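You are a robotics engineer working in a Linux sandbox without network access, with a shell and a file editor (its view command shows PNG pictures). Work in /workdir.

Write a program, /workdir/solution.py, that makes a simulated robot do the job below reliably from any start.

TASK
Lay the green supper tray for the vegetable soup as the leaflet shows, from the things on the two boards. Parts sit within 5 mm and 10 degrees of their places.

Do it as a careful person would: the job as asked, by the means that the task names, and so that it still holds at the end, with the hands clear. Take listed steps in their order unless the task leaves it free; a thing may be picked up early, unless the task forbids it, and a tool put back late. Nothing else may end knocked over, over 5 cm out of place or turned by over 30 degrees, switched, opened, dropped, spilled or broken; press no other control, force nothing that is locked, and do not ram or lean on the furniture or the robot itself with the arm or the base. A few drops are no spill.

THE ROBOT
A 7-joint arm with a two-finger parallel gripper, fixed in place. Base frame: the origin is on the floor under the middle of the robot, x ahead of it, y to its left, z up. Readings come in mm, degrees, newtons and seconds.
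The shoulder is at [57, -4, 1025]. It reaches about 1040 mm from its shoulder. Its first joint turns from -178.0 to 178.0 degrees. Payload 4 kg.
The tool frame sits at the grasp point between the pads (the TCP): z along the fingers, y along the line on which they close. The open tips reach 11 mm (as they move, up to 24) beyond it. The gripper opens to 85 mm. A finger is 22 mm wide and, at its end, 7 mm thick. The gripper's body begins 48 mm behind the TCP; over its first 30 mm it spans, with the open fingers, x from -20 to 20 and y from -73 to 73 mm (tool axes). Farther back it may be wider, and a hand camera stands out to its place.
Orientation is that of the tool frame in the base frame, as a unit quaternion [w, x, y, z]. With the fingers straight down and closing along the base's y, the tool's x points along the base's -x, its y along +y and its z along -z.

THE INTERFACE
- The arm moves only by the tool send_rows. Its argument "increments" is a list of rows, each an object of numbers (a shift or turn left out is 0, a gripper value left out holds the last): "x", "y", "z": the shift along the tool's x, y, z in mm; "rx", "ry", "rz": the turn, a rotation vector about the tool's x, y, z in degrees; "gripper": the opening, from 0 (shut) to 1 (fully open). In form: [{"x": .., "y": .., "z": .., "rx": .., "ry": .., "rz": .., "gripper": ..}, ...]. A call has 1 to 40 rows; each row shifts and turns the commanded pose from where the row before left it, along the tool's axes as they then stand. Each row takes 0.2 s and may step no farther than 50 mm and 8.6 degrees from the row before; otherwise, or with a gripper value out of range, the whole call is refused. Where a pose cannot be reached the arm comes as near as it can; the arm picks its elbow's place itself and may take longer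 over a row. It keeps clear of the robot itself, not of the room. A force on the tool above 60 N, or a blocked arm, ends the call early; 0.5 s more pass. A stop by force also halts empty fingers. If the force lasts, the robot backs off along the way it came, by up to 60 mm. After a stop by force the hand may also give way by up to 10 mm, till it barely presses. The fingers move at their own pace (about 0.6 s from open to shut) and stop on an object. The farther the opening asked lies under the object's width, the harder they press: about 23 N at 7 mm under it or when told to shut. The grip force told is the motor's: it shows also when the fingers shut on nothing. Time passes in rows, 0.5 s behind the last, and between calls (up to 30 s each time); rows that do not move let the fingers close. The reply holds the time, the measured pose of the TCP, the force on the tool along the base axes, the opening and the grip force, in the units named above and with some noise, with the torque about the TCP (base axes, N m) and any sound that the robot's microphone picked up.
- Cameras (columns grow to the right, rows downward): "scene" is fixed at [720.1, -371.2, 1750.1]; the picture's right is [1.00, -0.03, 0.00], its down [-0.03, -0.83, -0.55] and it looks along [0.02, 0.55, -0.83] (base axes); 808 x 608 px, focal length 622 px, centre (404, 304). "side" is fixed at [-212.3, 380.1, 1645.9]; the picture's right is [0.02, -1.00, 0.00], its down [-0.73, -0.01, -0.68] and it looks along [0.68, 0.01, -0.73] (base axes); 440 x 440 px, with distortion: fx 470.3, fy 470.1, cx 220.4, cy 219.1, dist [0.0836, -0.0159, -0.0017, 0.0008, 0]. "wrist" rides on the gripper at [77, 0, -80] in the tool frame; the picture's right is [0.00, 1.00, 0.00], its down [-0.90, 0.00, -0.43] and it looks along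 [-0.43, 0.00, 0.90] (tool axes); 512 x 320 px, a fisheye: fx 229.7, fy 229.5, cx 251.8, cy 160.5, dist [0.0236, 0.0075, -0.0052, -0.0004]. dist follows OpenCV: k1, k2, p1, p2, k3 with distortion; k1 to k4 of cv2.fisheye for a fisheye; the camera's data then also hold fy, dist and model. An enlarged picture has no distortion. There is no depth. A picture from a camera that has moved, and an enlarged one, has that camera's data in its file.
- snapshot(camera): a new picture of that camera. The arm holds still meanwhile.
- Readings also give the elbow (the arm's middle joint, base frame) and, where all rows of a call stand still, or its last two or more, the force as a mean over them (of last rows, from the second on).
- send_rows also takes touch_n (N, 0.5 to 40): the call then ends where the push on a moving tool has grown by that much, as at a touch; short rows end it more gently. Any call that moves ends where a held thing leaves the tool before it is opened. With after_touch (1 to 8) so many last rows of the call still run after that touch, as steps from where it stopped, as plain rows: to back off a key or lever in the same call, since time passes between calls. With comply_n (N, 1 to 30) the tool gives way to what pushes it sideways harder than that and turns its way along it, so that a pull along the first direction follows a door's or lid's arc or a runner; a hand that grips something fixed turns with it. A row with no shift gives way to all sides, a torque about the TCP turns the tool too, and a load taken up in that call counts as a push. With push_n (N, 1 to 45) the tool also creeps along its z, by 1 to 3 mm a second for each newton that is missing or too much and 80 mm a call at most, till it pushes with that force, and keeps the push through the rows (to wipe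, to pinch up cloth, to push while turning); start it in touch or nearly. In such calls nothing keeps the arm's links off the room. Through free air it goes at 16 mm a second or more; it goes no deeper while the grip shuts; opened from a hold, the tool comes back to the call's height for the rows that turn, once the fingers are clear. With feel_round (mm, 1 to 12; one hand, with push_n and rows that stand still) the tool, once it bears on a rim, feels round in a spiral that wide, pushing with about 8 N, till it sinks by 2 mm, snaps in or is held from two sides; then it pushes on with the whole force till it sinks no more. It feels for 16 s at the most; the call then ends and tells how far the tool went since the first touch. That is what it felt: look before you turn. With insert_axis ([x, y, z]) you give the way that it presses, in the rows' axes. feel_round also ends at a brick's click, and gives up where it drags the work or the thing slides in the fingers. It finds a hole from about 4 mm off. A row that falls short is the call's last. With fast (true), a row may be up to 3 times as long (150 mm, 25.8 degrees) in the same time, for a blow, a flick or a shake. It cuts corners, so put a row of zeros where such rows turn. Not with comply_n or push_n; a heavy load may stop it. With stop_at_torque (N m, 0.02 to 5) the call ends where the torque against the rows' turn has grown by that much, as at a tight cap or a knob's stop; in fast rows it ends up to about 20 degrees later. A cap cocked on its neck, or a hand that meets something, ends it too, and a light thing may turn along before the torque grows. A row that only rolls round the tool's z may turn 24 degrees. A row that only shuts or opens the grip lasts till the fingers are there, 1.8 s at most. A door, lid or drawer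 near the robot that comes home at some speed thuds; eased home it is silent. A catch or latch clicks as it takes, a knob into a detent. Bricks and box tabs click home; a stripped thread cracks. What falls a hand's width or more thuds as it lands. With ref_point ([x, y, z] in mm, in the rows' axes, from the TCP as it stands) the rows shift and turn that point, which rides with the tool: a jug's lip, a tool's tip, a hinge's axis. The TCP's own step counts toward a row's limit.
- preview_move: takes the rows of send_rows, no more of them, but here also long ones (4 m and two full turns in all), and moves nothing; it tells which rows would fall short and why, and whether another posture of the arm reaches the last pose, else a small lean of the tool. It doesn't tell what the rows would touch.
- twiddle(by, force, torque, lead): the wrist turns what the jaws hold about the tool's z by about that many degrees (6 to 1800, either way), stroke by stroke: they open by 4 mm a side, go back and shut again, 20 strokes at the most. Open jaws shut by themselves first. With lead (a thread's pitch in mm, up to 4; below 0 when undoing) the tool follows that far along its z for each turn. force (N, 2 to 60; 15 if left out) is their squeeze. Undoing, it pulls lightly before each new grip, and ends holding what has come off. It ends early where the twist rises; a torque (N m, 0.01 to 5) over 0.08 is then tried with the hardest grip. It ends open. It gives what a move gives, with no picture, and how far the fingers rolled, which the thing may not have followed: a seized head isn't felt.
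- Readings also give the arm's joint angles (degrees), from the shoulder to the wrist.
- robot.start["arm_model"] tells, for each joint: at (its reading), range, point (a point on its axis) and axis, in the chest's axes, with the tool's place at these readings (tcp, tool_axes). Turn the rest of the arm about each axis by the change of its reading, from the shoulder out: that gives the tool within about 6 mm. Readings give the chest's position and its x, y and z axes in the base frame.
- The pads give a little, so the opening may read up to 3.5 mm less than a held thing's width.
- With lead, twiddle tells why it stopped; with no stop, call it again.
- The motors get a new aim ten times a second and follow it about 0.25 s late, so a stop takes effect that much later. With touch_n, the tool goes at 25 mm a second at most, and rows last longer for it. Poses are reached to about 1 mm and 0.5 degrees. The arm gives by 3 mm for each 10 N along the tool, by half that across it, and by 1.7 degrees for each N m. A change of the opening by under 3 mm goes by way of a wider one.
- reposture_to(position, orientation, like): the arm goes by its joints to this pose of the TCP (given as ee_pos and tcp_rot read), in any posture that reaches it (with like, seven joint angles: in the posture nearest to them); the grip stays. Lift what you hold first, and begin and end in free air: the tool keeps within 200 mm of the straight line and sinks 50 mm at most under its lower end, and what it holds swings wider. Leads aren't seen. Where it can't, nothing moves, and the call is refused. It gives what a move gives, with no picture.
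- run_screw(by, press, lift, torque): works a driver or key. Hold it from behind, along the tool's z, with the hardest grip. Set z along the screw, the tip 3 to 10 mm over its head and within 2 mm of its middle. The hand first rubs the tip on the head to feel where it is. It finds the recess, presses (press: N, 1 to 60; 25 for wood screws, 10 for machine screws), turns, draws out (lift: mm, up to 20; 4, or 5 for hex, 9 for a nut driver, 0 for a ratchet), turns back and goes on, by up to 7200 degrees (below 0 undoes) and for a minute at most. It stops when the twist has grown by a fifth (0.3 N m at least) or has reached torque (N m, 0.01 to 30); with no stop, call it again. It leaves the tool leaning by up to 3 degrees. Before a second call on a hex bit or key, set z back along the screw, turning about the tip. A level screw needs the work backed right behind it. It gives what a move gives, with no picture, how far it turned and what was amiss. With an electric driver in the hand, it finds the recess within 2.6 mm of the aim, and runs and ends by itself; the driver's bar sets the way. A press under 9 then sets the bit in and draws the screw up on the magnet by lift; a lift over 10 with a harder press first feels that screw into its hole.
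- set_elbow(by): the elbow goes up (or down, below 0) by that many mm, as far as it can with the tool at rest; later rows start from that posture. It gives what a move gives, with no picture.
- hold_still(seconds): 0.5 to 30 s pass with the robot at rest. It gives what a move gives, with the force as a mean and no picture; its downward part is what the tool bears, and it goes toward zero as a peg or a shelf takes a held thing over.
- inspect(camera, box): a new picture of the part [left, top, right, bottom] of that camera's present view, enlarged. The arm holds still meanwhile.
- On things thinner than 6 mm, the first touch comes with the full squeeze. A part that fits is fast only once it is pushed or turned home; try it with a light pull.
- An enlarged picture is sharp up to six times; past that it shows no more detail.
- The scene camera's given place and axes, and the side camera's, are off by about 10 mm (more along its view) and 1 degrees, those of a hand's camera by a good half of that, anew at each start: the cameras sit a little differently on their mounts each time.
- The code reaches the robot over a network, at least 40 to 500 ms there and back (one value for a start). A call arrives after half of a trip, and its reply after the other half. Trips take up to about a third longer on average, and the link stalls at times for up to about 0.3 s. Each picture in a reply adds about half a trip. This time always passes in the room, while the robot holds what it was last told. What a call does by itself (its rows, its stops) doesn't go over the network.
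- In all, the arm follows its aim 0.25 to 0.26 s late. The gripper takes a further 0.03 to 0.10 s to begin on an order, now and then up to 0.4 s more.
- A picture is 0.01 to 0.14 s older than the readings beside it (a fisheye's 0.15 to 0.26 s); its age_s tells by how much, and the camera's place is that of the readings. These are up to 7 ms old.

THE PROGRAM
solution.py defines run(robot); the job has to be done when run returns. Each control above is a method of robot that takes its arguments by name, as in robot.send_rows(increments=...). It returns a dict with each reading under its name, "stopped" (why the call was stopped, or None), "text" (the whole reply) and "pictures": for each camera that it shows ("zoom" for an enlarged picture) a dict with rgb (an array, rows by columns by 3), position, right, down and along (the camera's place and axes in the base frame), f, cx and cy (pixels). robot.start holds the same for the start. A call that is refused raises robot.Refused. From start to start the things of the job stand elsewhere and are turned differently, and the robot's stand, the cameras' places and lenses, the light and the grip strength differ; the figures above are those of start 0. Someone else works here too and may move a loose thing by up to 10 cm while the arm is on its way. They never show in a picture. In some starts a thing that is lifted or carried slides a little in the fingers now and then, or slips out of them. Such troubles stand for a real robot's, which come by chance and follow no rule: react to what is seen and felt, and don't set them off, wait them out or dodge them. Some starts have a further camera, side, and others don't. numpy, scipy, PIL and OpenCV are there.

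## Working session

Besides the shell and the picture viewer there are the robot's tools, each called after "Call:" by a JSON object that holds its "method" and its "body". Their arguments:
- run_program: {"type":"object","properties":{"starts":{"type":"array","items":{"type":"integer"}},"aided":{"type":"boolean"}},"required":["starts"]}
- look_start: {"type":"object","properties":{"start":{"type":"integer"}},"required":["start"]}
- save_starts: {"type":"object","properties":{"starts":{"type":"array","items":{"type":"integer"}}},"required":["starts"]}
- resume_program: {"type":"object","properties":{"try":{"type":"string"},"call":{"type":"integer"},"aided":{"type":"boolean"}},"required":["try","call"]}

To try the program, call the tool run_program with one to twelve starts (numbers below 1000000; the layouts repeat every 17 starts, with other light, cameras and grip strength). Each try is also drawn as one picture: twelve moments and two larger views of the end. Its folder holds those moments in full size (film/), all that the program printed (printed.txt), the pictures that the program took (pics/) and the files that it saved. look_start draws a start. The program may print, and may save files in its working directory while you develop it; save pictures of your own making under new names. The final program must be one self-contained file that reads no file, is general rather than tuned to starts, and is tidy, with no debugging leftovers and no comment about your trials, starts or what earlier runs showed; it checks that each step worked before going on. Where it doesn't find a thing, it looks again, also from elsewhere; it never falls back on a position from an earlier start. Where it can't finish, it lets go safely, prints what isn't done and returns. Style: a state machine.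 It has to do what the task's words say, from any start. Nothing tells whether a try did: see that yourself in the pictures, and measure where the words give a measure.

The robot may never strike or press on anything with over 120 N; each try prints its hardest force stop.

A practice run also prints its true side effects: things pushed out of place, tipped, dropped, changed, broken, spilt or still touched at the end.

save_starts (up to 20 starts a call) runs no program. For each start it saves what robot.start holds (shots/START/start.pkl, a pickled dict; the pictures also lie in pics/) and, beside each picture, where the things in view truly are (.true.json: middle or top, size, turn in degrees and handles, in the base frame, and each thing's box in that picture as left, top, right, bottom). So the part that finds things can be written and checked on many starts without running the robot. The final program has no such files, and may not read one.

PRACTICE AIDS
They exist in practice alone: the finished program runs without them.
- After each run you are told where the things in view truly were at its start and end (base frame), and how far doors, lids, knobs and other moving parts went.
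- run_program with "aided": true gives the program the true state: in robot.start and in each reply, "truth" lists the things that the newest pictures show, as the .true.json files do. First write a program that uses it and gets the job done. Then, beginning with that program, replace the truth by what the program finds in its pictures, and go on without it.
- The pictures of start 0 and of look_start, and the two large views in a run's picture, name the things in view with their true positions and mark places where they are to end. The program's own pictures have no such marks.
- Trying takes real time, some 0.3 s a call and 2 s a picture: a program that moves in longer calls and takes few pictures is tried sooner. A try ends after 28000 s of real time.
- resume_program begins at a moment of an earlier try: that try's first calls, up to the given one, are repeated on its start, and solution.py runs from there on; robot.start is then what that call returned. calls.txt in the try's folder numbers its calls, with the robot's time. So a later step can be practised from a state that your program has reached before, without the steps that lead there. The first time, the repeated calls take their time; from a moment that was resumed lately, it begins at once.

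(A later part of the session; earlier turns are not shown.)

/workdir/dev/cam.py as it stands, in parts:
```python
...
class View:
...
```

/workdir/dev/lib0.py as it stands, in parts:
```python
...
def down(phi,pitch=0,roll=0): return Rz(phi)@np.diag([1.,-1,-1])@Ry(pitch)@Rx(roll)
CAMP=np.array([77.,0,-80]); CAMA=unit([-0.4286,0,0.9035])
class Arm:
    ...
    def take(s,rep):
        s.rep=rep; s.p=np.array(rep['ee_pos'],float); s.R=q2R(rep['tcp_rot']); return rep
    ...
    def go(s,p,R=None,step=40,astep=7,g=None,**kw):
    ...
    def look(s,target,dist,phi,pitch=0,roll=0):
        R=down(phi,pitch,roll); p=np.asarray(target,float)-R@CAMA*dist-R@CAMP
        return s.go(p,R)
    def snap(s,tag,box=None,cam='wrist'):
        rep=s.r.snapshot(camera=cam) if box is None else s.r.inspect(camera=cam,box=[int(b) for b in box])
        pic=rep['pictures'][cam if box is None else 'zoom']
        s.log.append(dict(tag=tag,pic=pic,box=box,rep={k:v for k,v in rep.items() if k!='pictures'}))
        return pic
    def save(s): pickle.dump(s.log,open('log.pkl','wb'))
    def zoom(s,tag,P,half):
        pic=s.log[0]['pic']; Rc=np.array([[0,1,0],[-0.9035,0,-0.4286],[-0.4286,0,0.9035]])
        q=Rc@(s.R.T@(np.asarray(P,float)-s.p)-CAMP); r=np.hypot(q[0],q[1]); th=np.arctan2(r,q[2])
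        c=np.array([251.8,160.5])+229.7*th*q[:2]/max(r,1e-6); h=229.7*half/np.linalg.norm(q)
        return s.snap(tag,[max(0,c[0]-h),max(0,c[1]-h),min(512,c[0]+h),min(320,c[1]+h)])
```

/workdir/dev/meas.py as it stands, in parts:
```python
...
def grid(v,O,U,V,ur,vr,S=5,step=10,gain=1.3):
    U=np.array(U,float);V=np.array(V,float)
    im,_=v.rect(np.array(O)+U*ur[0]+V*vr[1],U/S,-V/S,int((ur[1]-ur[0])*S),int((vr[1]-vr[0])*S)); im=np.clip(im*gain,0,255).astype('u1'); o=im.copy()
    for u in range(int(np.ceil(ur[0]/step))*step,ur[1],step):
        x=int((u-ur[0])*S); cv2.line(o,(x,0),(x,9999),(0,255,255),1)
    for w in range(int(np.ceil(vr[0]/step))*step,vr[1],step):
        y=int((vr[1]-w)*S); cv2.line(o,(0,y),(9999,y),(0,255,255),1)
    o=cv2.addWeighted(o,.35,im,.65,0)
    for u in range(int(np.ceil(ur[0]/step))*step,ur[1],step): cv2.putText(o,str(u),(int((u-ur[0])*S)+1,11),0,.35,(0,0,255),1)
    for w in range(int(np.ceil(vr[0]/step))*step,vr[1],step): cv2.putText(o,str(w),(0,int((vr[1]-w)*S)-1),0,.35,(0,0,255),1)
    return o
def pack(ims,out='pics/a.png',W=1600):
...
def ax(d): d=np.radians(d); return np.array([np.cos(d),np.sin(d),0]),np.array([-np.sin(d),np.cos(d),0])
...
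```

Call:
{"method": "run_program", "body": {"starts": [0], "aided": true}}

```text
start 0: the program ran to its end; ended at 34 s after 24 calls; force stops 0; side effects: none; picture: runs/007_start0/film.png
truly, at the start (base frame, mm): green supper tray middle [524.0, 327.0, 738.0], turned -41.0 degrees; cruet block middle [813.0, 150.0, 752.0], turned -46.0 degrees; olive oil cruet middle [700.0, 159.0, 797.0], turned -46.0 degrees; salt pot middle [650.0, 110.0, 769.0], turned -46.0 degrees; pepper pot middle [749.0, 109.0, 769.0], turned -46.0 degrees; almond oil cruet middle [698.0, 60.0, 797.0], turned -46.0 degrees; yellow saucer middle [288.0, 665.0, 749.0], turned -50.0 degrees; yellow bowl middle [384.0, 553.0, 766.0], turned -50.0 degrees; toast rack middle [301.0, 484.0, 754.0], turned 40.0 degrees; toast half middle [773.0, -32.0, 768.0], turned -46.0 degrees; toast half middle [799.0, -7.0, 768.0], turned -46.0 degrees; toast half middle [825.0, 18.0, 768.0], turned -46.0 degrees; yellow spoon middle [216.0, 583.0, 750.0], turned -50.0 degrees
truly, at the end (base frame, mm): green supper tray middle [524.0, 327.0, 738.0], turned -41.0 degrees; cruet block middle [813.0, 150.0, 752.0], turned -46.0 degrees; olive oil cruet middle [700.0, 159.0, 797.0], turned -46.0 degrees; salt pot middle [650.0, 110.0, 769.0], turned -46.0 degrees; pepper pot middle [749.0, 109.0, 769.0], turned -46.0 degrees; almond oil cruet middle [698.0, 60.0, 797.0], turned -46.0 degrees; yellow saucer middle [288.0, 665.0, 749.0], turned -50.0 degrees; yellow bowl middle [384.0, 553.0, 766.0], turned -50.0 degrees; toast rack middle [301.0, 484.0, 754.0], turned 40.0 degrees; toast half middle [773.0, -32.0, 768.0], turned -46.0 degrees; toast half middle [799.0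, -7.0, 768.0], turned -46.0 degrees; toast half middle [825.0, 18.0, 768.0], turned -46.0 degrees; yellow spoon middle [216.0, 583.0, 750.0], turned -50.0 degrees
go [ 550.  100. 1100.] err [0.8 0.4 0.4] [-0.32 -0.16  0.32] j [-8.0, 30.7, -37.5, 61.1, 17.8, 93.5, 65.4] F [-0.1, 0.8, -0.5] gap 85.1 None t 3.4 []
go [ 600.  100. 1100.] err [ 0.3  0.4 -0.4] [-0.03  0.13  0.11] j [0.4, 13.6, -18.0, 89.4, 16.6, 49.6, -24.7] F [0.3, -0.3, 0.7] gap 85.1 None t 7.0 []
go [ 800.  100. 1200.] err [ 0.4 -0.5 -0.5] [-0.13  0.06 -0.14] j [44.3, 33.8, 47.7, 102.1, -2.8, -35.8, -62.7] F [0.6, -0.4, -1.0] gap 85.1 None t 10.5 []
settled [ 0.4 -0.6 -0.8] [ 0.13 -0.06  0.14]
grip 45 45.4 0.0 [-0.3, 0.4, 0.6] [-0.01, 0.03, 0.04]
settled [ 0.4 -0.6 -0.8] [ 0.13 -0.06  0.14]
grip 0 0.0 18.1 [0.6, 0.5, 1.1] [-0.01, 0.0, 0.04]
settled [ 0.4 -0.6 -0.8] [ 0.13 -0.06  0.14]
go [ 800.  100. 1200.] err [-0.4 -0.2  0. ] [-0.13  0.07  0.16] j [23.5, 28.1, 15.1, 101.4, -16.4, -38.6, -124.8] F [-1.0, 0.6, -0.3] gap 0.0 None t 24.6 []
settled [-0.2 -0.1 -0.1] [-0.09 -0.07 -0.16]
go [ 800.2  100.1 1200.1] err [ 0.5 -0.2 -1.4] [0.09 0.07 0.16] j [23.4, 28.3, 15.1, 101.2, -16.4, -38.7, -124.7] F [-0.5, -0.2, 0.0] gap 0.0 None t 28.1 []
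corr [ 0.6 -0.2 -1.2]
go [ 799.6  100.3 1201.3] err [ 0.1 -0.3 -1.2] [0.09 0.07 0.16] j [23.5, 28.1, 15.1, 101.3, -16.5, -38.6, -124.6] F [-0.2, -0.5, 0.0] gap 0.0 None t 30.4 []
corr [-0.3 -0.2  0.3]
go [ 799.9  100.5 1201. ] err [-0.2 -0.7 -0.7] [0.09 0.07 0.16] j [23.5, 28.1, 15.1, 101.3, -16.5, -38.6, -124.6] F [-0.4, -0.2, -0.2] gap 0.0 None t 32.7 []
corr [-0.3 -0.2  0.3]
```

```bash
cd /workdir; python3 - <<'EOF'
import sys
sys.path.insert(0,'/workdir/dev')
from meas import *
log=pickle.load(open('/workdir/runs/007_start0/log.pkl','rb'))
ims=[]
for k in (0,2,4,6):
    l=log[k]; p,R,g=l['tool']; v=View(l['pic'])
    ims.append(grid(v,p,R[:,2],R[:,1] if k<6 else R[:,0],(-200,50),(-100,110),3,20,2.0))
for k in (1,3,5): ims.append(log[k]['pic']['rgb'])
pack(ims)
EOF
sed -i 's/np.clip(im\*gain/np.clip(im*float(gain)/' dev/meas.py
```

```text
(no output)
```

View /workdir/pics/a.png

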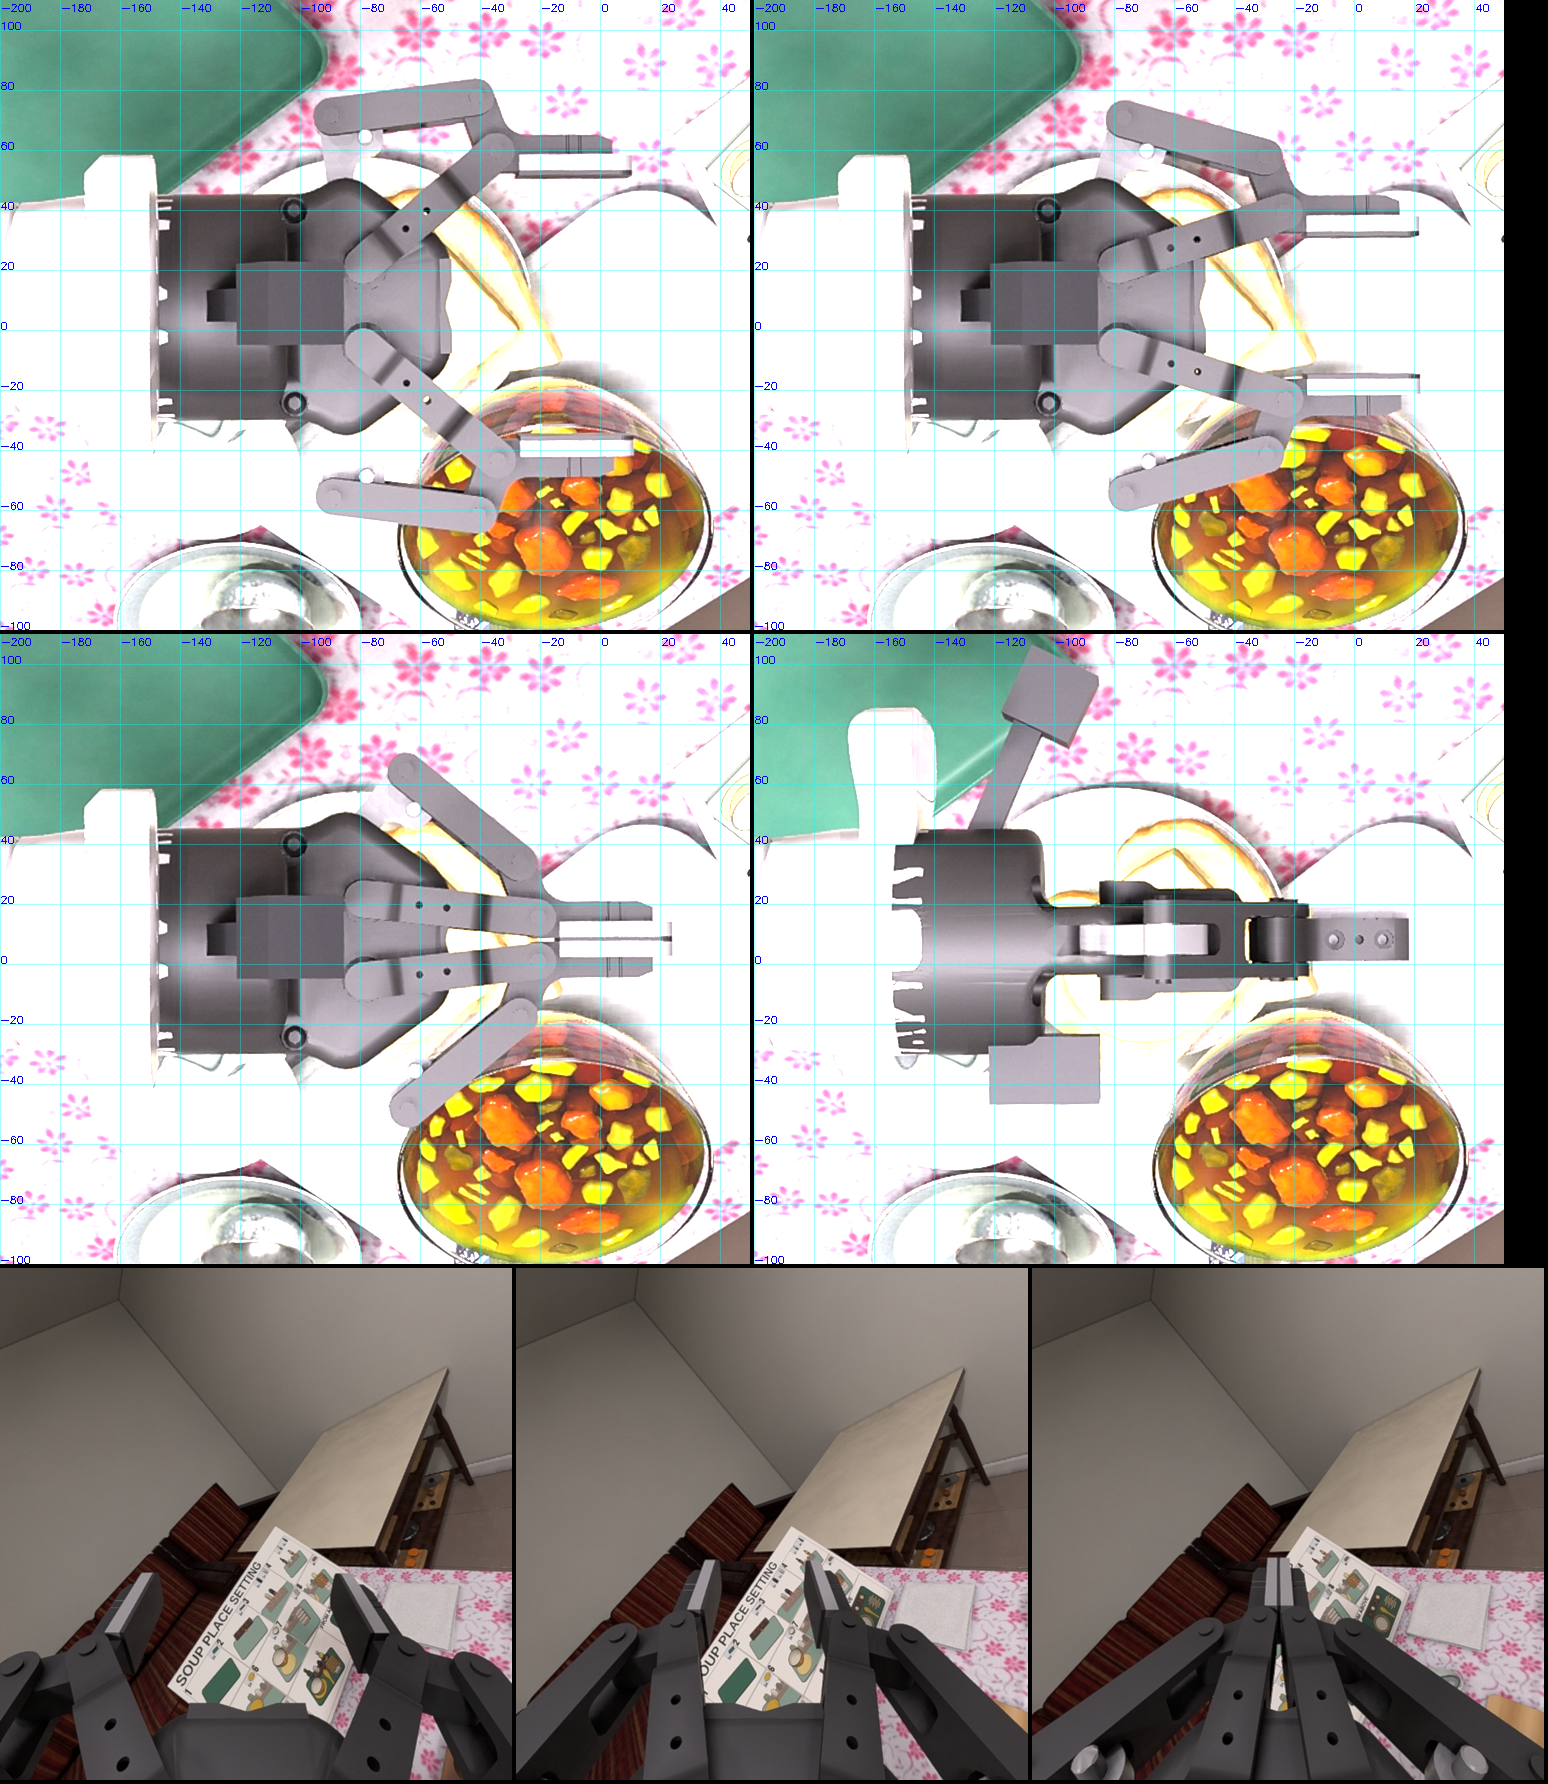

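```bash
cd /workdir
cat > solution.py <<'EOF'
import sys,os
sys.path.insert(0,'/workdir/dev')
from lib0 import *
def run(robot):
    a=Arm(robot)
    T={t['name']:np.array(t['centre']) for t in robot.start['truth']}
    still=lambda:a.take(robot.send_rows(increments=[{}]*4))
    a.snap('ob',[560-45,325-34,560+55,325+34],'scene')
    a.snap('top',[638-56,368-42,638+56,368+42],'scene')
    u=np.array([np.cos(np.radians(-41)),np.sin(np.radians(-41)),0]);v=np.array([-u[1],u[0],0]); c=np.array([524,327,730.])
    a.go([480,280,1000],down(49,25))
    a.look(c+[0,0,16]-100*v,170,49,25); still(); a.zoom('edge',c-100*v+[0,0,16],35)
    # probe the tray with shut fingers, closing line along v
    a.go(c+[0,0,120],down(139,0),g=0); still()
    for vv in (0,-80,-90,-93,-96,-99,-102,-105,-108):
        p=c+vv*v
        a.go(p+[0,0,24.5+24],down(139,0)); still()
        a.go(p+[0,0,24.5-1],step=1,touch_n=2); print('   probe',vv,((a.p-c)@v).round(2),(a.p[2]-24.5-730).round(2),a.rep['contact_force']); 
        if vv==0: print(a.rep['text'])
        a.go(p+[0,0,24.5+24]); 
    a.go(c+[0,0,200],g=1)
    a.go([300,450,950],down(130,0))
    a.look([260,560,760],230,130,20,-60); still()
    a.look([288,665,750],260,130,20,-76); still()
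    for n in ('yellow saucer','yellow bowl','yellow spoon'): a.zoom(n,T[n],70)
    a.go([300,450,950],down(130,0))
    a.look([216,583,745],200,130,25); still(); a.zoom('spoon',T['yellow spoon'],70)
    a.look([288,665,745],220,100,25); still(); a.zoom('saucer',T['yellow saucer'],70)
    a.save()
EOF
python3 - <<'EOF'
import sys
sys.path.insert(0,'/workdir/dev')
from lib0 import *
for t,d,R in (([288,665,750],260,down(130,20,-76)),):
    p=np.asarray(t,float)-R@CAMA*d-R@CAMP; print(p.round(),R.round(2),(R@CAMA).round(2),(p-309*R[:,2]).round())
EOF
```

```text
[160. 583. 797.] [[-0.6   0.4   0.69]
 [ 0.72 -0.1   0.69]
 [ 0.34  0.91 -0.23]] [ 0.88  0.31 -0.35] [-53. 371. 867.]
```

```bash
cd /workdir; python3 - <<'EOF'
s=open('solution.py').read()
s=s.replace("a.go(c+[0,0,200],g=1)","a.go(c+[0,0,200])").replace("a.look([288,665,750],260,130,20,-76)","a.look([288,665,755],330,130,20,-76)")
s=s.replace("    a.go([300,450,950],down(130,0))\n    a.look([216","    a.go([300,450,950],down(130,0),g=1)\n    a.look([216")
open('solution.py','w').write(s)
import sys
sys.path.insert(0,'/workdir/dev')
from lib0 import *
for t,d,R in (([288,665,755],330,down(130,20,-76)),):
    p=np.asarray(t,float)-R@CAMA*d-R@CAMP; print(p.round(),(p-309*R[:,2]).round())
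EOF
```

```text
[ 99. 561. 827.] [-115.  349.  897.]
```

Call:
{"method": "run_program", "body": {"starts": [0], "aided": true}}

```text
start 0: the program ran to its end; ended at 113 s after 60 calls; force stops 0; side effects: none; picture: runs/008_start0/film.png
truly, at the start (base frame, mm): green supper tray middle [524.0, 327.0, 738.0], turned -41.0 degrees; cruet block middle [813.0, 150.0, 752.0], turned -46.0 degrees; olive oil cruet middle [700.0, 159.0, 797.0], turned -46.0 degrees; salt pot middle [650.0, 110.0, 769.0], turned -46.0 degrees; pepper pot middle [749.0, 109.0, 769.0], turned -46.0 degrees; almond oil cruet middle [698.0, 60.0, 797.0], turned -46.0 degrees; yellow saucer middle [288.0, 665.0, 749.0], turned -50.0 degrees; yellow bowl middle [384.0, 553.0, 766.0], turned -50.0 degrees; toast rack middle [301.0, 484.0, 754.0], turned 40.0 degrees; toast half middle [773.0, -32.0, 768.0], turned -46.0 degrees; toast half middle [799.0, -7.0, 768.0], turned -46.0 degrees; toast half middle [825.0, 18.0, 768.0], turned -46.0 degrees; yellow spoon middle [216.0, 583.0, 750.0], turned -50.0 degrees
truly, at the end (base frame, mm): green supper tray middle [524.0, 327.0, 738.0], turned -41.0 degrees; cruet block middle [813.0, 150.0, 752.0], turned -46.0 degrees; olive oil cruet middle [700.0, 159.0, 797.0], turned -46.0 degrees; salt pot middle [650.0, 110.0, 769.0], turned -46.0 degrees; pepper pot middle [749.0, 109.0, 769.0], turned -46.0 degrees; almond oil cruet middle [698.0, 60.0, 797.0], turned -46.0 degrees; yellow saucer middle [288.0, 665.0, 749.0], turned -50.0 degrees; yellow bowl middle [384.0, 553.0, 766.0], turned -50.0 degrees; toast rack middle [301.0, 484.0, 754.0], turned 40.0 degrees; toast half middle [773.0, -32.0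, 768.0], turned -46.0 degrees; toast half middle [799.0, -7.0, 768.0], turned -46.0 degrees; toast half middle [825.0, 18.0, 768.0], turned -46.0 degrees; yellow spoon middle [216.0, 583.0, 750.0], turned -50.0 degrees; beech board middle [305.0, 585.0, 734.0], turned -50.0 degrees; tumbler middle [389.0, 813.0, 776.0], turned -45.0 degrees; tumbler middle [268.0, 863.0, 776.0], turned -45.0 degrees
, 0.0, 0.2]
go [457.1 250.  778.5] err [-0.6  0.3  0.2] [-0.11  0.04  0.  ] j [8.0, 49.1, -38.9, 100.2, 41.2, 46.2, 72.1] F [-0.1, -0.2, 0.4] gap 0.2 None t 73.4 []
go [455.1 247.8 778.5] err [ 0.5 -1.   0.2] [ 0.11 -0.04  0.22] j [7.7, 48.8, -38.8, 100.7, 41.2, 45.8, 71.8] F [0.3, -0.4, -0.8] gap 0.2 None t 74.4 []
go [455.1 247.8 753.5] err [ 0.3 -0.5 16.3] [ 0.17 -0.19  0.22] j [8.2, 49.7, -38.0, 100.9, 41.9, 44.8, 71.2] F [-0.1, -0.4, -0.3] gap 0.2 stopped in row 12: the force on the tool changed by as much as was asked; the commanded pose now lies on the row's line, as far along as the tool got t 79.1 []
   probe -105 -105.16 15.3 [-0.1, -0.4, -0.3]
go [455.1 247.8 778.5] err [-0.4  0.8 -0.3] [-0.07  0.15 -0.  ] j [8.0, 48.9, -38.7, 100.7, 41.2, 45.7, 71.6] F [0.0, -0.2, 1.0] gap 0.2 None t 80.1 []
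go [453.1 245.5 778.5] err [-0.3  0.5 -0.9] [-0.42  0.52 -0.29] j [7.6, 48.4, -38.6, 102.1, 41.8, 44.3, 71.4] F [0.1, 0.2, 0.4] gap 0.2 None t 81.1 []
go [453.1 245.5 753.5] err [-0.8  0.4 16.2] [-0.39  0.27 -0.29] j [8.0, 49.1, -37.9, 102.3, 42.5, 43.3, 70.9] F [0.7, 0.1, 0.4] gap 0.2 stopped in row 10: the force on the tool changed by as much as was asked; the commanded pose now lies on the row's line, as far along as the tool got t 85.6 []
   probe -108 -108.25 15.2 [0.7, 0.1, 0.4]
go [453.1 245.5 778.5] err [ 1.1 -0.5 -0.3] [0. 0. 0.] j [7.3, 48.4, -38.7, 101.9, 41.7, 44.4, 71.8] F [0.4, -0.6, 0.7] gap 0.2 None t 86.7 []
go [524. 327. 930.] err [-1.5  1.1 -1.5] [0. 0. 0.] j [14.1, 47.2, -44.4, 69.4, 32.0, 74.9, 82.7] F [-0.6, 0.0, -0.6] gap 0.2 None t 88.6 []
go [300. 450. 950.] err [ 2.1  1.4 -1. ] [0.25 0.26 0.31] j [37.8, 39.1, -43.4, 79.8, 27.5, 72.0, 46.4] F [-0.2, 0.4, -0.1] gap 0.2 None t 90.8 []
go [176.2 487.6 827.4] err [ 1.5  1.8 -1.6] [0.3  0.04 0.18] j [88.0, 54.4, -17.0, 136.3, 130.8, 78.3, -110.4] F [-0.2, 0.7, 0.9] gap 0.2 None t 95.0 []
go [ 98.5 561.5 826.6] err [ 2.2  2.7 -6. ] [0.45 0.15 0.41] j [104.2, 66.5, -16.5, 112.3, 112.8, 89.7, -102.4] F [-0.8, -0.3, -0.3] gap 0.2 None t 98.1 []
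go [300. 450. 950.] err [1.6 0.3 1.7] [-0.1  -0.21  0.16] j [32.7, 42.5, -54.4, 79.8, 34.5, 75.0, 41.4] F [0.4, 0.3, -0.2] gap 85.1 None t 105.1 []
go [238.3 556.5 839.9] err [ 2.6 -0.4 -1.7] [ 0.1  -0.14 -0.11] j [30.5, 58.7, -57.2, 86.0, 34.0, 44.8, 42.6] F [-0.1, 0.4, 0.9] gap 85.1 None t 107.1 []
go [294.  631.  859.9] err [ 1.1  0.1 -0.4] [ 0.25 -0.12  0.16] j [41.4, 54.2, -43.1, 76.3, 30.7, 39.9, 15.4] F [0.4, 0.0, 0.0] gap 85.1 None t 111.0 []
```

```bash
cd /workdir; grep probe runs/008_start0/printed.txt; grep -A16 "probe 0" runs/008_start0/printed.txt | cut -c1-220; python3 - <<'EOF'
import sys
sys.path.insert(0,'/workdir/dev')
from meas import *
log=pickle.load(open('/workdir/runs/008_start0/log.pkl','rb'))
m=np.array([-.85,-.65,-9.1,.11,.14,-.12])
V=[View(l['pic'],m) for l in log]
print([l['tag'] for l in log])
def side(k,c,ur,vr,S):
    d=np.array(c)-V[k].p; d[2]=0; d/=np.linalg.norm(d); return grid(V[k],c,np.cross(d,Z),Z,ur,vr,S,gain=1.2)
u,v=ax(-41)
ims=[log[0]['pic']['rgb'],grid(V[2],[524,327,746],u,v,(-20,20),(-120,-75),12,5,1.8)]
u,v=ax(-50)
ims+=[side(3,[288,665,739],(-70,70),(-15,45),5),grid(V[5],[216,583,739],u,Z,(-75,75),(-10,40),5),grid(V[6],[216,583,750],u,v,(-75,75),(-30,30),5),grid(V[7],[288,665,743],u,v,(-75,75),(-40,40),5)]
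pack(ims)
EOF
```

```text
   probe 0 -0.42 3.1 [0.3, -0.3, 0.2]
   probe -80 -80.5 3.3 [-0.5, 0.0, -0.4]
   probe -90 -90.41 3.3 [-0.9, 0.0, -0.2]
   probe -93 -91.52 3.3 [0.5, 0.1, 0.7]
   probe -96 -96.77 9.6 [-0.2, 0.0, 0.5]
   probe -99 -98.25 11.1 [0.3, 0.7, -0.6]
   probe -102 -102.14 15.1 [0.3, 0.0, 0.2]
   probe -105 -105.16 15.3 [-0.1, -0.4, -0.3]
   probe -108 -108.25 15.2 [0.7, 0.1, 0.4]
   probe 0 -0.42 3.1 [0.3, -0.3, 0.2]
time: 23.0
ee_pos: [523.7, 326.7, 757.6]
tcp_rot: [0.0, 0.352, 0.936, 0.001]
contact_force: [0.3, -0.3, 0.2]
moment: [-0.02, -0.02, -0.01]
finger_gap: 0.2
grasp_force: 17.2
joint angles: [15.4, 59.8, -38.8, 78.6, 40.9, 55.8, 75.4]
elbow: [411.1, 88.7, 1239.9]
joints allow a turn about the tool's z of: [320.0, -110.0]
chest position: [0.1, 0.1, 1025.0]
chest axes: [[1.0, 0.0, 0.0], [0.0, 1.0, 0.0], [0.0, 0.0, 1.0]]
stopped in row 22: the force on the tool changed by as much as was asked; the commanded pose now lies on the row's line, as far along as the tool got
go [524.  327.  778.5] err [1.6 0.1 1.5] [ 0.   -0.    0.11] j [15.0, 58.0, -39.8, 77.8, 39.7, 58.2, 76.4] F [-0.4, 0.7, 0.4] gap 0.2 None t 24.0 []
go [471.5 266.6 778.5] err [ 2.5 -0.  -1.3] [-0.03  0.25 -0.29] j [9.3, 51.2, -39.3, 95.7, 41.5, 48.4, 72.5] F [0.3, -0.5, -0.6] gap 0.2 None t 25.4 []
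go [471.5 266.6 753.5] err [ 0.2 -0.8  4.3] [ 0.04  0.11 -0.25] j [10.1, 52.9, -37.9, 96.4, 42.8, 46.2, 71.3] F [-0.5, 0.0, -0.4] gap 0.2 stopped in row 24: the force on the tool changed by as much as was asked; the comm
['ob', 'top', 'edge', 'yellow saucer', 'yellow bowl', 'yellow spoon', 'spoon', 'saucer']
```

View /workdir/pics/a.png

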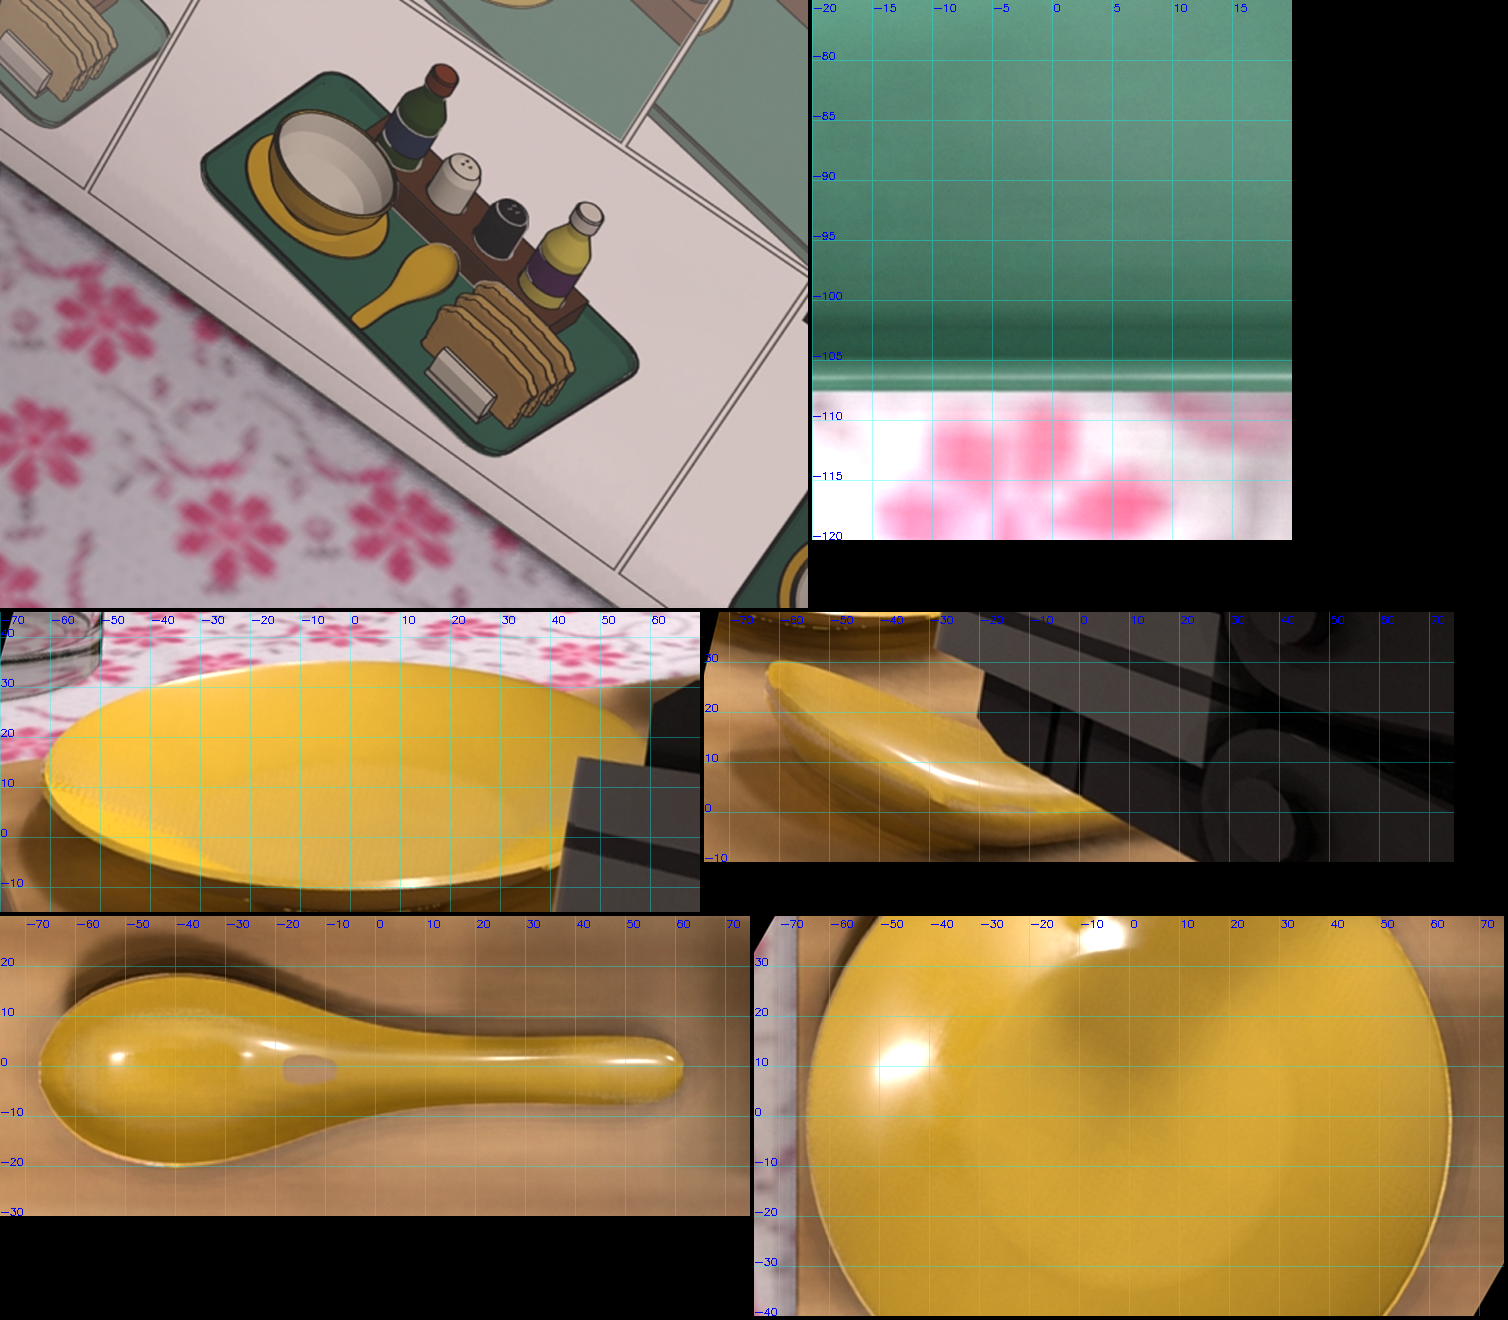

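```bash
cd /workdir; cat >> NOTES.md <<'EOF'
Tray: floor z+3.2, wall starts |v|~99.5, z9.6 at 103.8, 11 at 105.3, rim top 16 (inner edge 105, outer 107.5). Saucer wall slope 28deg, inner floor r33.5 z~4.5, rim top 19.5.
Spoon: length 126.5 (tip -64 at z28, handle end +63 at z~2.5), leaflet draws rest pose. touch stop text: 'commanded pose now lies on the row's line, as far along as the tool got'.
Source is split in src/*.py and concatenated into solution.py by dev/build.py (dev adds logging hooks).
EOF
mkdir -p src; cat > src/a_head.py <<'EOF'
"""Lays the green supper tray as the leaflet "Soup place setting" shows.

Every thing is a known shape whose pose is fitted to pictures of the hand camera.
A state machine (class Job) takes the leaflet's steps in order; for each part it
looks, plans a grasp, picks, carries, looks again, sets down and checks the result.
Lengths are in mm, angles in degrees, poses are 4 x 4 matrices in the base frame.
"""
from dataclasses import dataclass, field
from functools import lru_cache

import cv2
import numpy as np
from scipy.optimize import least_squares
from scipy.spatial import ConvexHull
from scipy.spatial.transform import Rotation

UP = np.array([0.0, 0.0, 1.0])


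# ---------------------------------------------------------------- poses

def shift(x=0.0, y=0.0, z=0.0):
    pose = np.eye(4)
    pose[:3, 3] = x, y, z
    return pose


def turn(x=0.0, y=0.0, z=0.0):
    """The pose of a rotation vector."""
    pose = np.eye(4)
    pose[:3, :3] = Rotation.from_rotvec([x, y, z], degrees=True).as_matrix()
    return pose


def inverse(pose):
    return np.linalg.inv(pose)


def apply(pose, points):
    return np.asarray(points, float) @ pose[:3, :3].T + pose[:3, 3]


def unit(vectors):
    vectors = np.asarray(vectors, float)
    return vectors / np.maximum(np.linalg.norm(vectors, axis=-1, keepdims=True), 1e-9)


def wrap(angle, period=360.0):
    return (angle + period / 2) % period - period / 2


def bearing(vector):
    return float(np.degrees(np.arctan2(vector[1], vector[0])))


def yaw(pose):
    return bearing(pose[:3, 0])


def angle_between(a, b):
    return float(np.degrees(np.arccos(np.clip(unit(a) @ unit(b), -1, 1))))


def rotation_vector(pose):
    return Rotation.from_matrix(pose[:3, :3]).as_rotvec(degrees=True)


def swing(a, b):
    """The shortest turn that takes direction a to direction b."""
    return turn(*(unit(np.cross(a, b)) * angle_between(a, b)))


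def distance(a, b):
    return float(np.linalg.norm(a[:3, 3] - b[:3, 3]))


def downward(heading, pitch=0.0, roll=0.0):
    """Fingers down with the camera towards heading; pitch points them towards the camera's side."""
    return turn(z=heading) @ turn(x=180) @ turn(y=pitch) @ turn(x=roll)

EOF
cat > src/b_shapes.py <<'EOF'

# ---------------------------------------------------------------- shapes

class Solid:
    """A convex body: its corners, bounding planes, edges and the colour that it shows."""

    def __init__(self, corners, colour=None):
        hull = ConvexHull(corners)
        self.colour = colour
        self.corners = hull.points[hull.vertices]
        self.planes = np.unique(hull.equations.round(4), axis=0)
        self.triangles = hull.points[hull.simplices]
        self.normals = hull.equations[:, :3]
        edges = [(*np.delete(hull.simplices[face], k), face, other)
                 for face, others in enumerate(hull.neighbors) for k, other in enumerate(others)
                 if face < other and self.normals[face] @ self.normals[other] < 0.99999]
        edges = np.array(edges)
        self.edges = hull.points[edges[:, :2]]
        self.edge_normals = self.normals[edges[:, 2:]]

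    def span(self, origins, directions):
        """Where lines enter and leave the body; they miss it where the entry lies past the exit."""
        slope = directions @ self.planes[:, :3].T
        slope = np.where(np.abs(slope) < 1e-7, 1e-7, slope)
        at = -(origins @ self.planes[:, :3].T + self.planes[:, 3]) / slope
        return np.where(slope < 0, at, -np.inf).max(-1), np.where(slope > 0, at, np.inf).min(-1)

    def surface(self, spacing):
        """Points spread evenly over the faces, with their normals."""
        a, b, c = self.triangles.transpose(1, 0, 2)
        areas = np.cumsum(np.linalg.norm(np.cross(b - a, c - a), axis=1) / 2)
        k = np.arange(max(8, int(areas[-1] / spacing ** 2))) + 0.5
        face = np.searchsorted(areas, k / len(k) * areas[-1])
        s, t = np.sqrt(k * 0.7549 % 1)[:, None], (k * 0.5698 % 1)[:, None]
        return a[face] * (1 - s) + s * (b[face] * (1 - t) + c[face] * t), self.normals[face]


def along_segments(segments, spacing):
    """Evenly spaced points on line segments, and the segment that each lies on."""
    lengths = np.linalg.norm(segments[:, 1] - segments[:, 0], axis=1)
    ends = np.cumsum(lengths)
    at = np.arange(spacing / 2, ends[-1] if len(ends) else 0, spacing)
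    k = np.searchsorted(ends, at)
    back = ((ends[k] - at) / lengths[k])[:, None]
    return segments[k, 1] * (1 - back) + segments[k, 0] * back, k


def box(xs, ys, zs):
    return [(x, y, z) for x in xs for y in ys for z in zs]


def circle(radius, z, x=0.0, count=40):
    a = np.arange(count) * 2 * np.pi / count
    return np.column_stack([x + radius * np.cos(a), radius * np.sin(a), np.full(count, float(z))])


def revolve(profile, count=32):
    return np.vstack([circle(radius, z, count=count) for radius, z in profile])


def rounded(length, width, radius, z):
    """The outline of a rectangle with round corners."""
    a = np.radians([quarter * 90 + step for quarter in range(4) for step in range(0, 91, 15)])
    sx, sy = np.repeat([1, -1, -1, 1], 7), np.repeat([1, 1, -1, -1], 7)
    return np.column_stack([sx * (length / 2 - radius) + radius * np.cos(a),
                            sy * (width / 2 - radius) + radius * np.sin(a), np.full(28, float(z))])


def mirrored(half):
    """A closed outline from its half at y >= 0."""
    half = np.array(half, float)
    return np.vstack([half, (half * [1, -1, 1])[-2:0:-1]])


@dataclass(eq=False)
class Shape:
    """A kind of thing; its origin is the middle of its foot as it stands in the leaflet."""
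    kind: str
    solids: list
    symmetry: float                              # the turn that leaves it the same; 0 if round
    lines: list = field(default_factory=list)    # closed lines to be seen on it, besides its edges

    def __post_init__(self):
        self.corners = np.vstack([solid.corners for solid in self.solids])
        self.height = self.corners[:, 2].max()
        self.middle = np.array([0, 0, self.height / 2])
        self.radius = np.linalg.norm(self.corners - self.middle, axis=1).max()
        self.points = np.vstack([self.corners] + [solid.surface(7)[0] for solid in self.solids])


def pot_shape(colour):
    return Shape('pot', [Solid(revolve([(14.5, 0), (15.5, 1), (15.5, 50), (12.3, 58.5), (1, 61)]), colour)], 0)


def cruet_shape(oil, label, cap):
    return Shape('cruet', [Solid(revolve([(17, 0), (18, 1), (18, 31)])),
                           Solid(revolve([(18.1, 31), (18.1, 60)]), label),
                           Solid(revolve([(18, 60), (18, 71), (9, 92)]), oil),
                           Solid(revolve([(8.8, 92), (8.8, 102)], 20)),
                           Solid(revolve([(10.6, 102), (10.6, 115), (9.6, 116)]), cap)], 0)


def rack_shape():
    fin = [(-5.85, 6), (5.85, 6), (-5.85, 24), (5.85, 24), (-1.5, 31), (1.5, 31)]
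    fins = [Solid([(k * SLOT_PITCH + x, y, z) for x, z in fin for y in (-26.5, 26.5)], 'steel')
            for k in (-1.5, -0.5, 0.5, 1.5)]
    return Shape('rack', [Solid(box((-45, 45), (-27, 27), (0, 6)), 'steel')] + fins, 180)


def toast_shape():
    half = [(45.5, 0), (47.5, 45), (43, 51), (37, 55), (20, 57.3), (0, 58)]
    return Shape('toast', [Solid([(side * x, y, z) for x, z in half for side in (-1, 1)
                                  for y in (-5.4, 5.4)], 'toast')], 180)


def spoon_shape():
    rim = mirrored([(-63.5, 0, 28), (-61.5, 6, 26.5), (-57, 11.5, 24), (-49, 16.5, 20), (-39, 18.6, 16),
                    (-29, 17.6, 12.5), (-19, 14.6, 10), (-9, 11, 8), (1, 8.5, 7), (13, 7, 6.5), (30, 6.5, 6),
                    (48, 6.8, 5), (57, 6.6, 4), (61.5, 4.2, 3), (63.3, 0, 2.5)])
    keel = np.array([(-52, 0, 12), (-35, 0, 3), (-14, 0, 0), (1, 0, 1), (13, 0, 2), (57, 0, 0)])
    whole = np.vstack([rim, keel])
    return Shape('spoon', [Solid(whole[(whole[:, 0] >= a) & (whole[:, 0] <= b)], 'yellow')
                           for a, b in ((-70, -9), (-9, 13), (13, 70))], 360, [rim])


SOCKETS = {'olive oil cruet': (-73, 19.25), 'salt pot': (-24, 16.75),
           'pepper pot': (24, 16.75), 'almond oil cruet': (73, 19.25)}   # place along the block, radius
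SOCKET_FLOOR, BLOCK_TOP = 5.5, 26.0
SLOT_PITCH, SLOT_FLOOR = 25.5, 6.0
SAUCER_FLOOR, SAUCER_FOOT, SAUCER_SLOPE = 4.5, 31.0, 28.0
TRAY_FLOOR, BOARD_TOP = 3.2, 9.0
TRAY_WALL = ((-8.5, -3.7, -2.2, 0.0, 0.5), (TRAY_FLOOR, 9.6, 16, 16, 0))   # height by distance from the rim

TRAY = Shape('tray', [Solid(np.vstack([rounded(306, 201, 18, 0), rounded(320, 215, 25, 14.7)]), 'green')], 180)
BOARD = Shape('board', [Solid(np.vstack([rounded(280, 215, 12, z) for z in (0, BOARD_TOP)]), 'beech')], 180)
BLOCK = Shape('block', [Solid(box((-100, 100), (-27, 27), (0, BLOCK_TOP)), 'walnut')], 180,
              [circle(radius, BLOCK_TOP, x) for x, radius in SOCKETS.values()])
SAUCER = Shape('saucer', [Solid(revolve([(SAUCER_FOOT, 0), (61, 18.3), (60.5, 19.5)], 64), 'yellow')], 0)
BOWL = Shape('bowl', [Solid(revolve([(24, 0), (39, 13), (47, 26), (50.5, 38), (52, 53.5)], 56), 'yellow')], 0,
             [circle(49.2, 53.6, count=56)])
TOAST = toast_shape()
SHAPES = {'cruet block': BLOCK, 'salt pot': pot_shape('white'), 'pepper pot': pot_shape('black'),
          'olive oil cruet': cruet_shape('olive', 'navy', 'red'),
          'almond oil cruet': cruet_shape('almond', 'purple', 'white'),
          'saucer': SAUCER, 'bowl': BOWL, 'toast rack': rack_shape(),
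          'middle toast': TOAST, 'far toast': TOAST, 'near toast': TOAST, 'spoon': spoon_shape()}

# The leaflet, in the order of its steps: what each part stands on, and its pose there.
# The tray's x runs to the diner's right, its y away from the diner.
LEAFLET = {
    'cruet block': ('tray', shift(0, 66.7, TRAY_FLOOR)),
    **{name: ('cruet block', shift(SOCKETS[name][0], 0, SOCKET_FLOOR))
       for name in ('salt pot', 'pepper pot', 'olive oil cruet', 'almond oil cruet')},
    'saucer': ('tray', shift(-82.8, -31, TRAY_FLOOR)),
    'bowl': ('saucer', shift(0, 0, SAUCER_FLOOR)),
    'toast rack': ('tray', shift(97.8, -31, TRAY_FLOOR) @ turn(z=90)),
    **{name: ('toast rack', shift(k * SLOT_PITCH, 0, SLOT_FLOOR) @ turn(z=-90))
       for name, k in (('middle toast', 0), ('far toast', 1), ('near toast', -1))},
    'spoon': ('tray', shift(13, -39, TRAY_FLOOR) @ turn(z=-90)),
}


# ---------------------------------------------------------------- the hand

CAMERA_IN_TOOL = np.array([[0, -0.9035, -0.4286, 77], [1, 0, 0, 0], [0, -0.4286, 0.9035, -80], [0, 0, 0, 1]])
FULL_OPENING, PAD_HALF_WIDTH = 85.0, 11.0


def fingertip(opening):
    """How far the tips reach beyond the TCP."""
    return float(np.sqrt(57.5 ** 2 - (opening / 2 - 5.7) ** 2) - 33)


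@lru_cache(maxsize=None)
def hand_shape(opening):
    """The gripper and its cameras in the tool frame, at an opening in whole mm."""
    y, z = opening / 2, fingertip(opening)
    crank = np.interp(opening, (0, 45, 85), (57, 62, 62.5)), np.interp(opening, (0, 45, 85), (-65, -77, -89))

    def link(half_width, *joints):
        return [(x, jy + 7 * np.cos(a), jz + 7 * np.sin(a)) for x in (-half_width, half_width)
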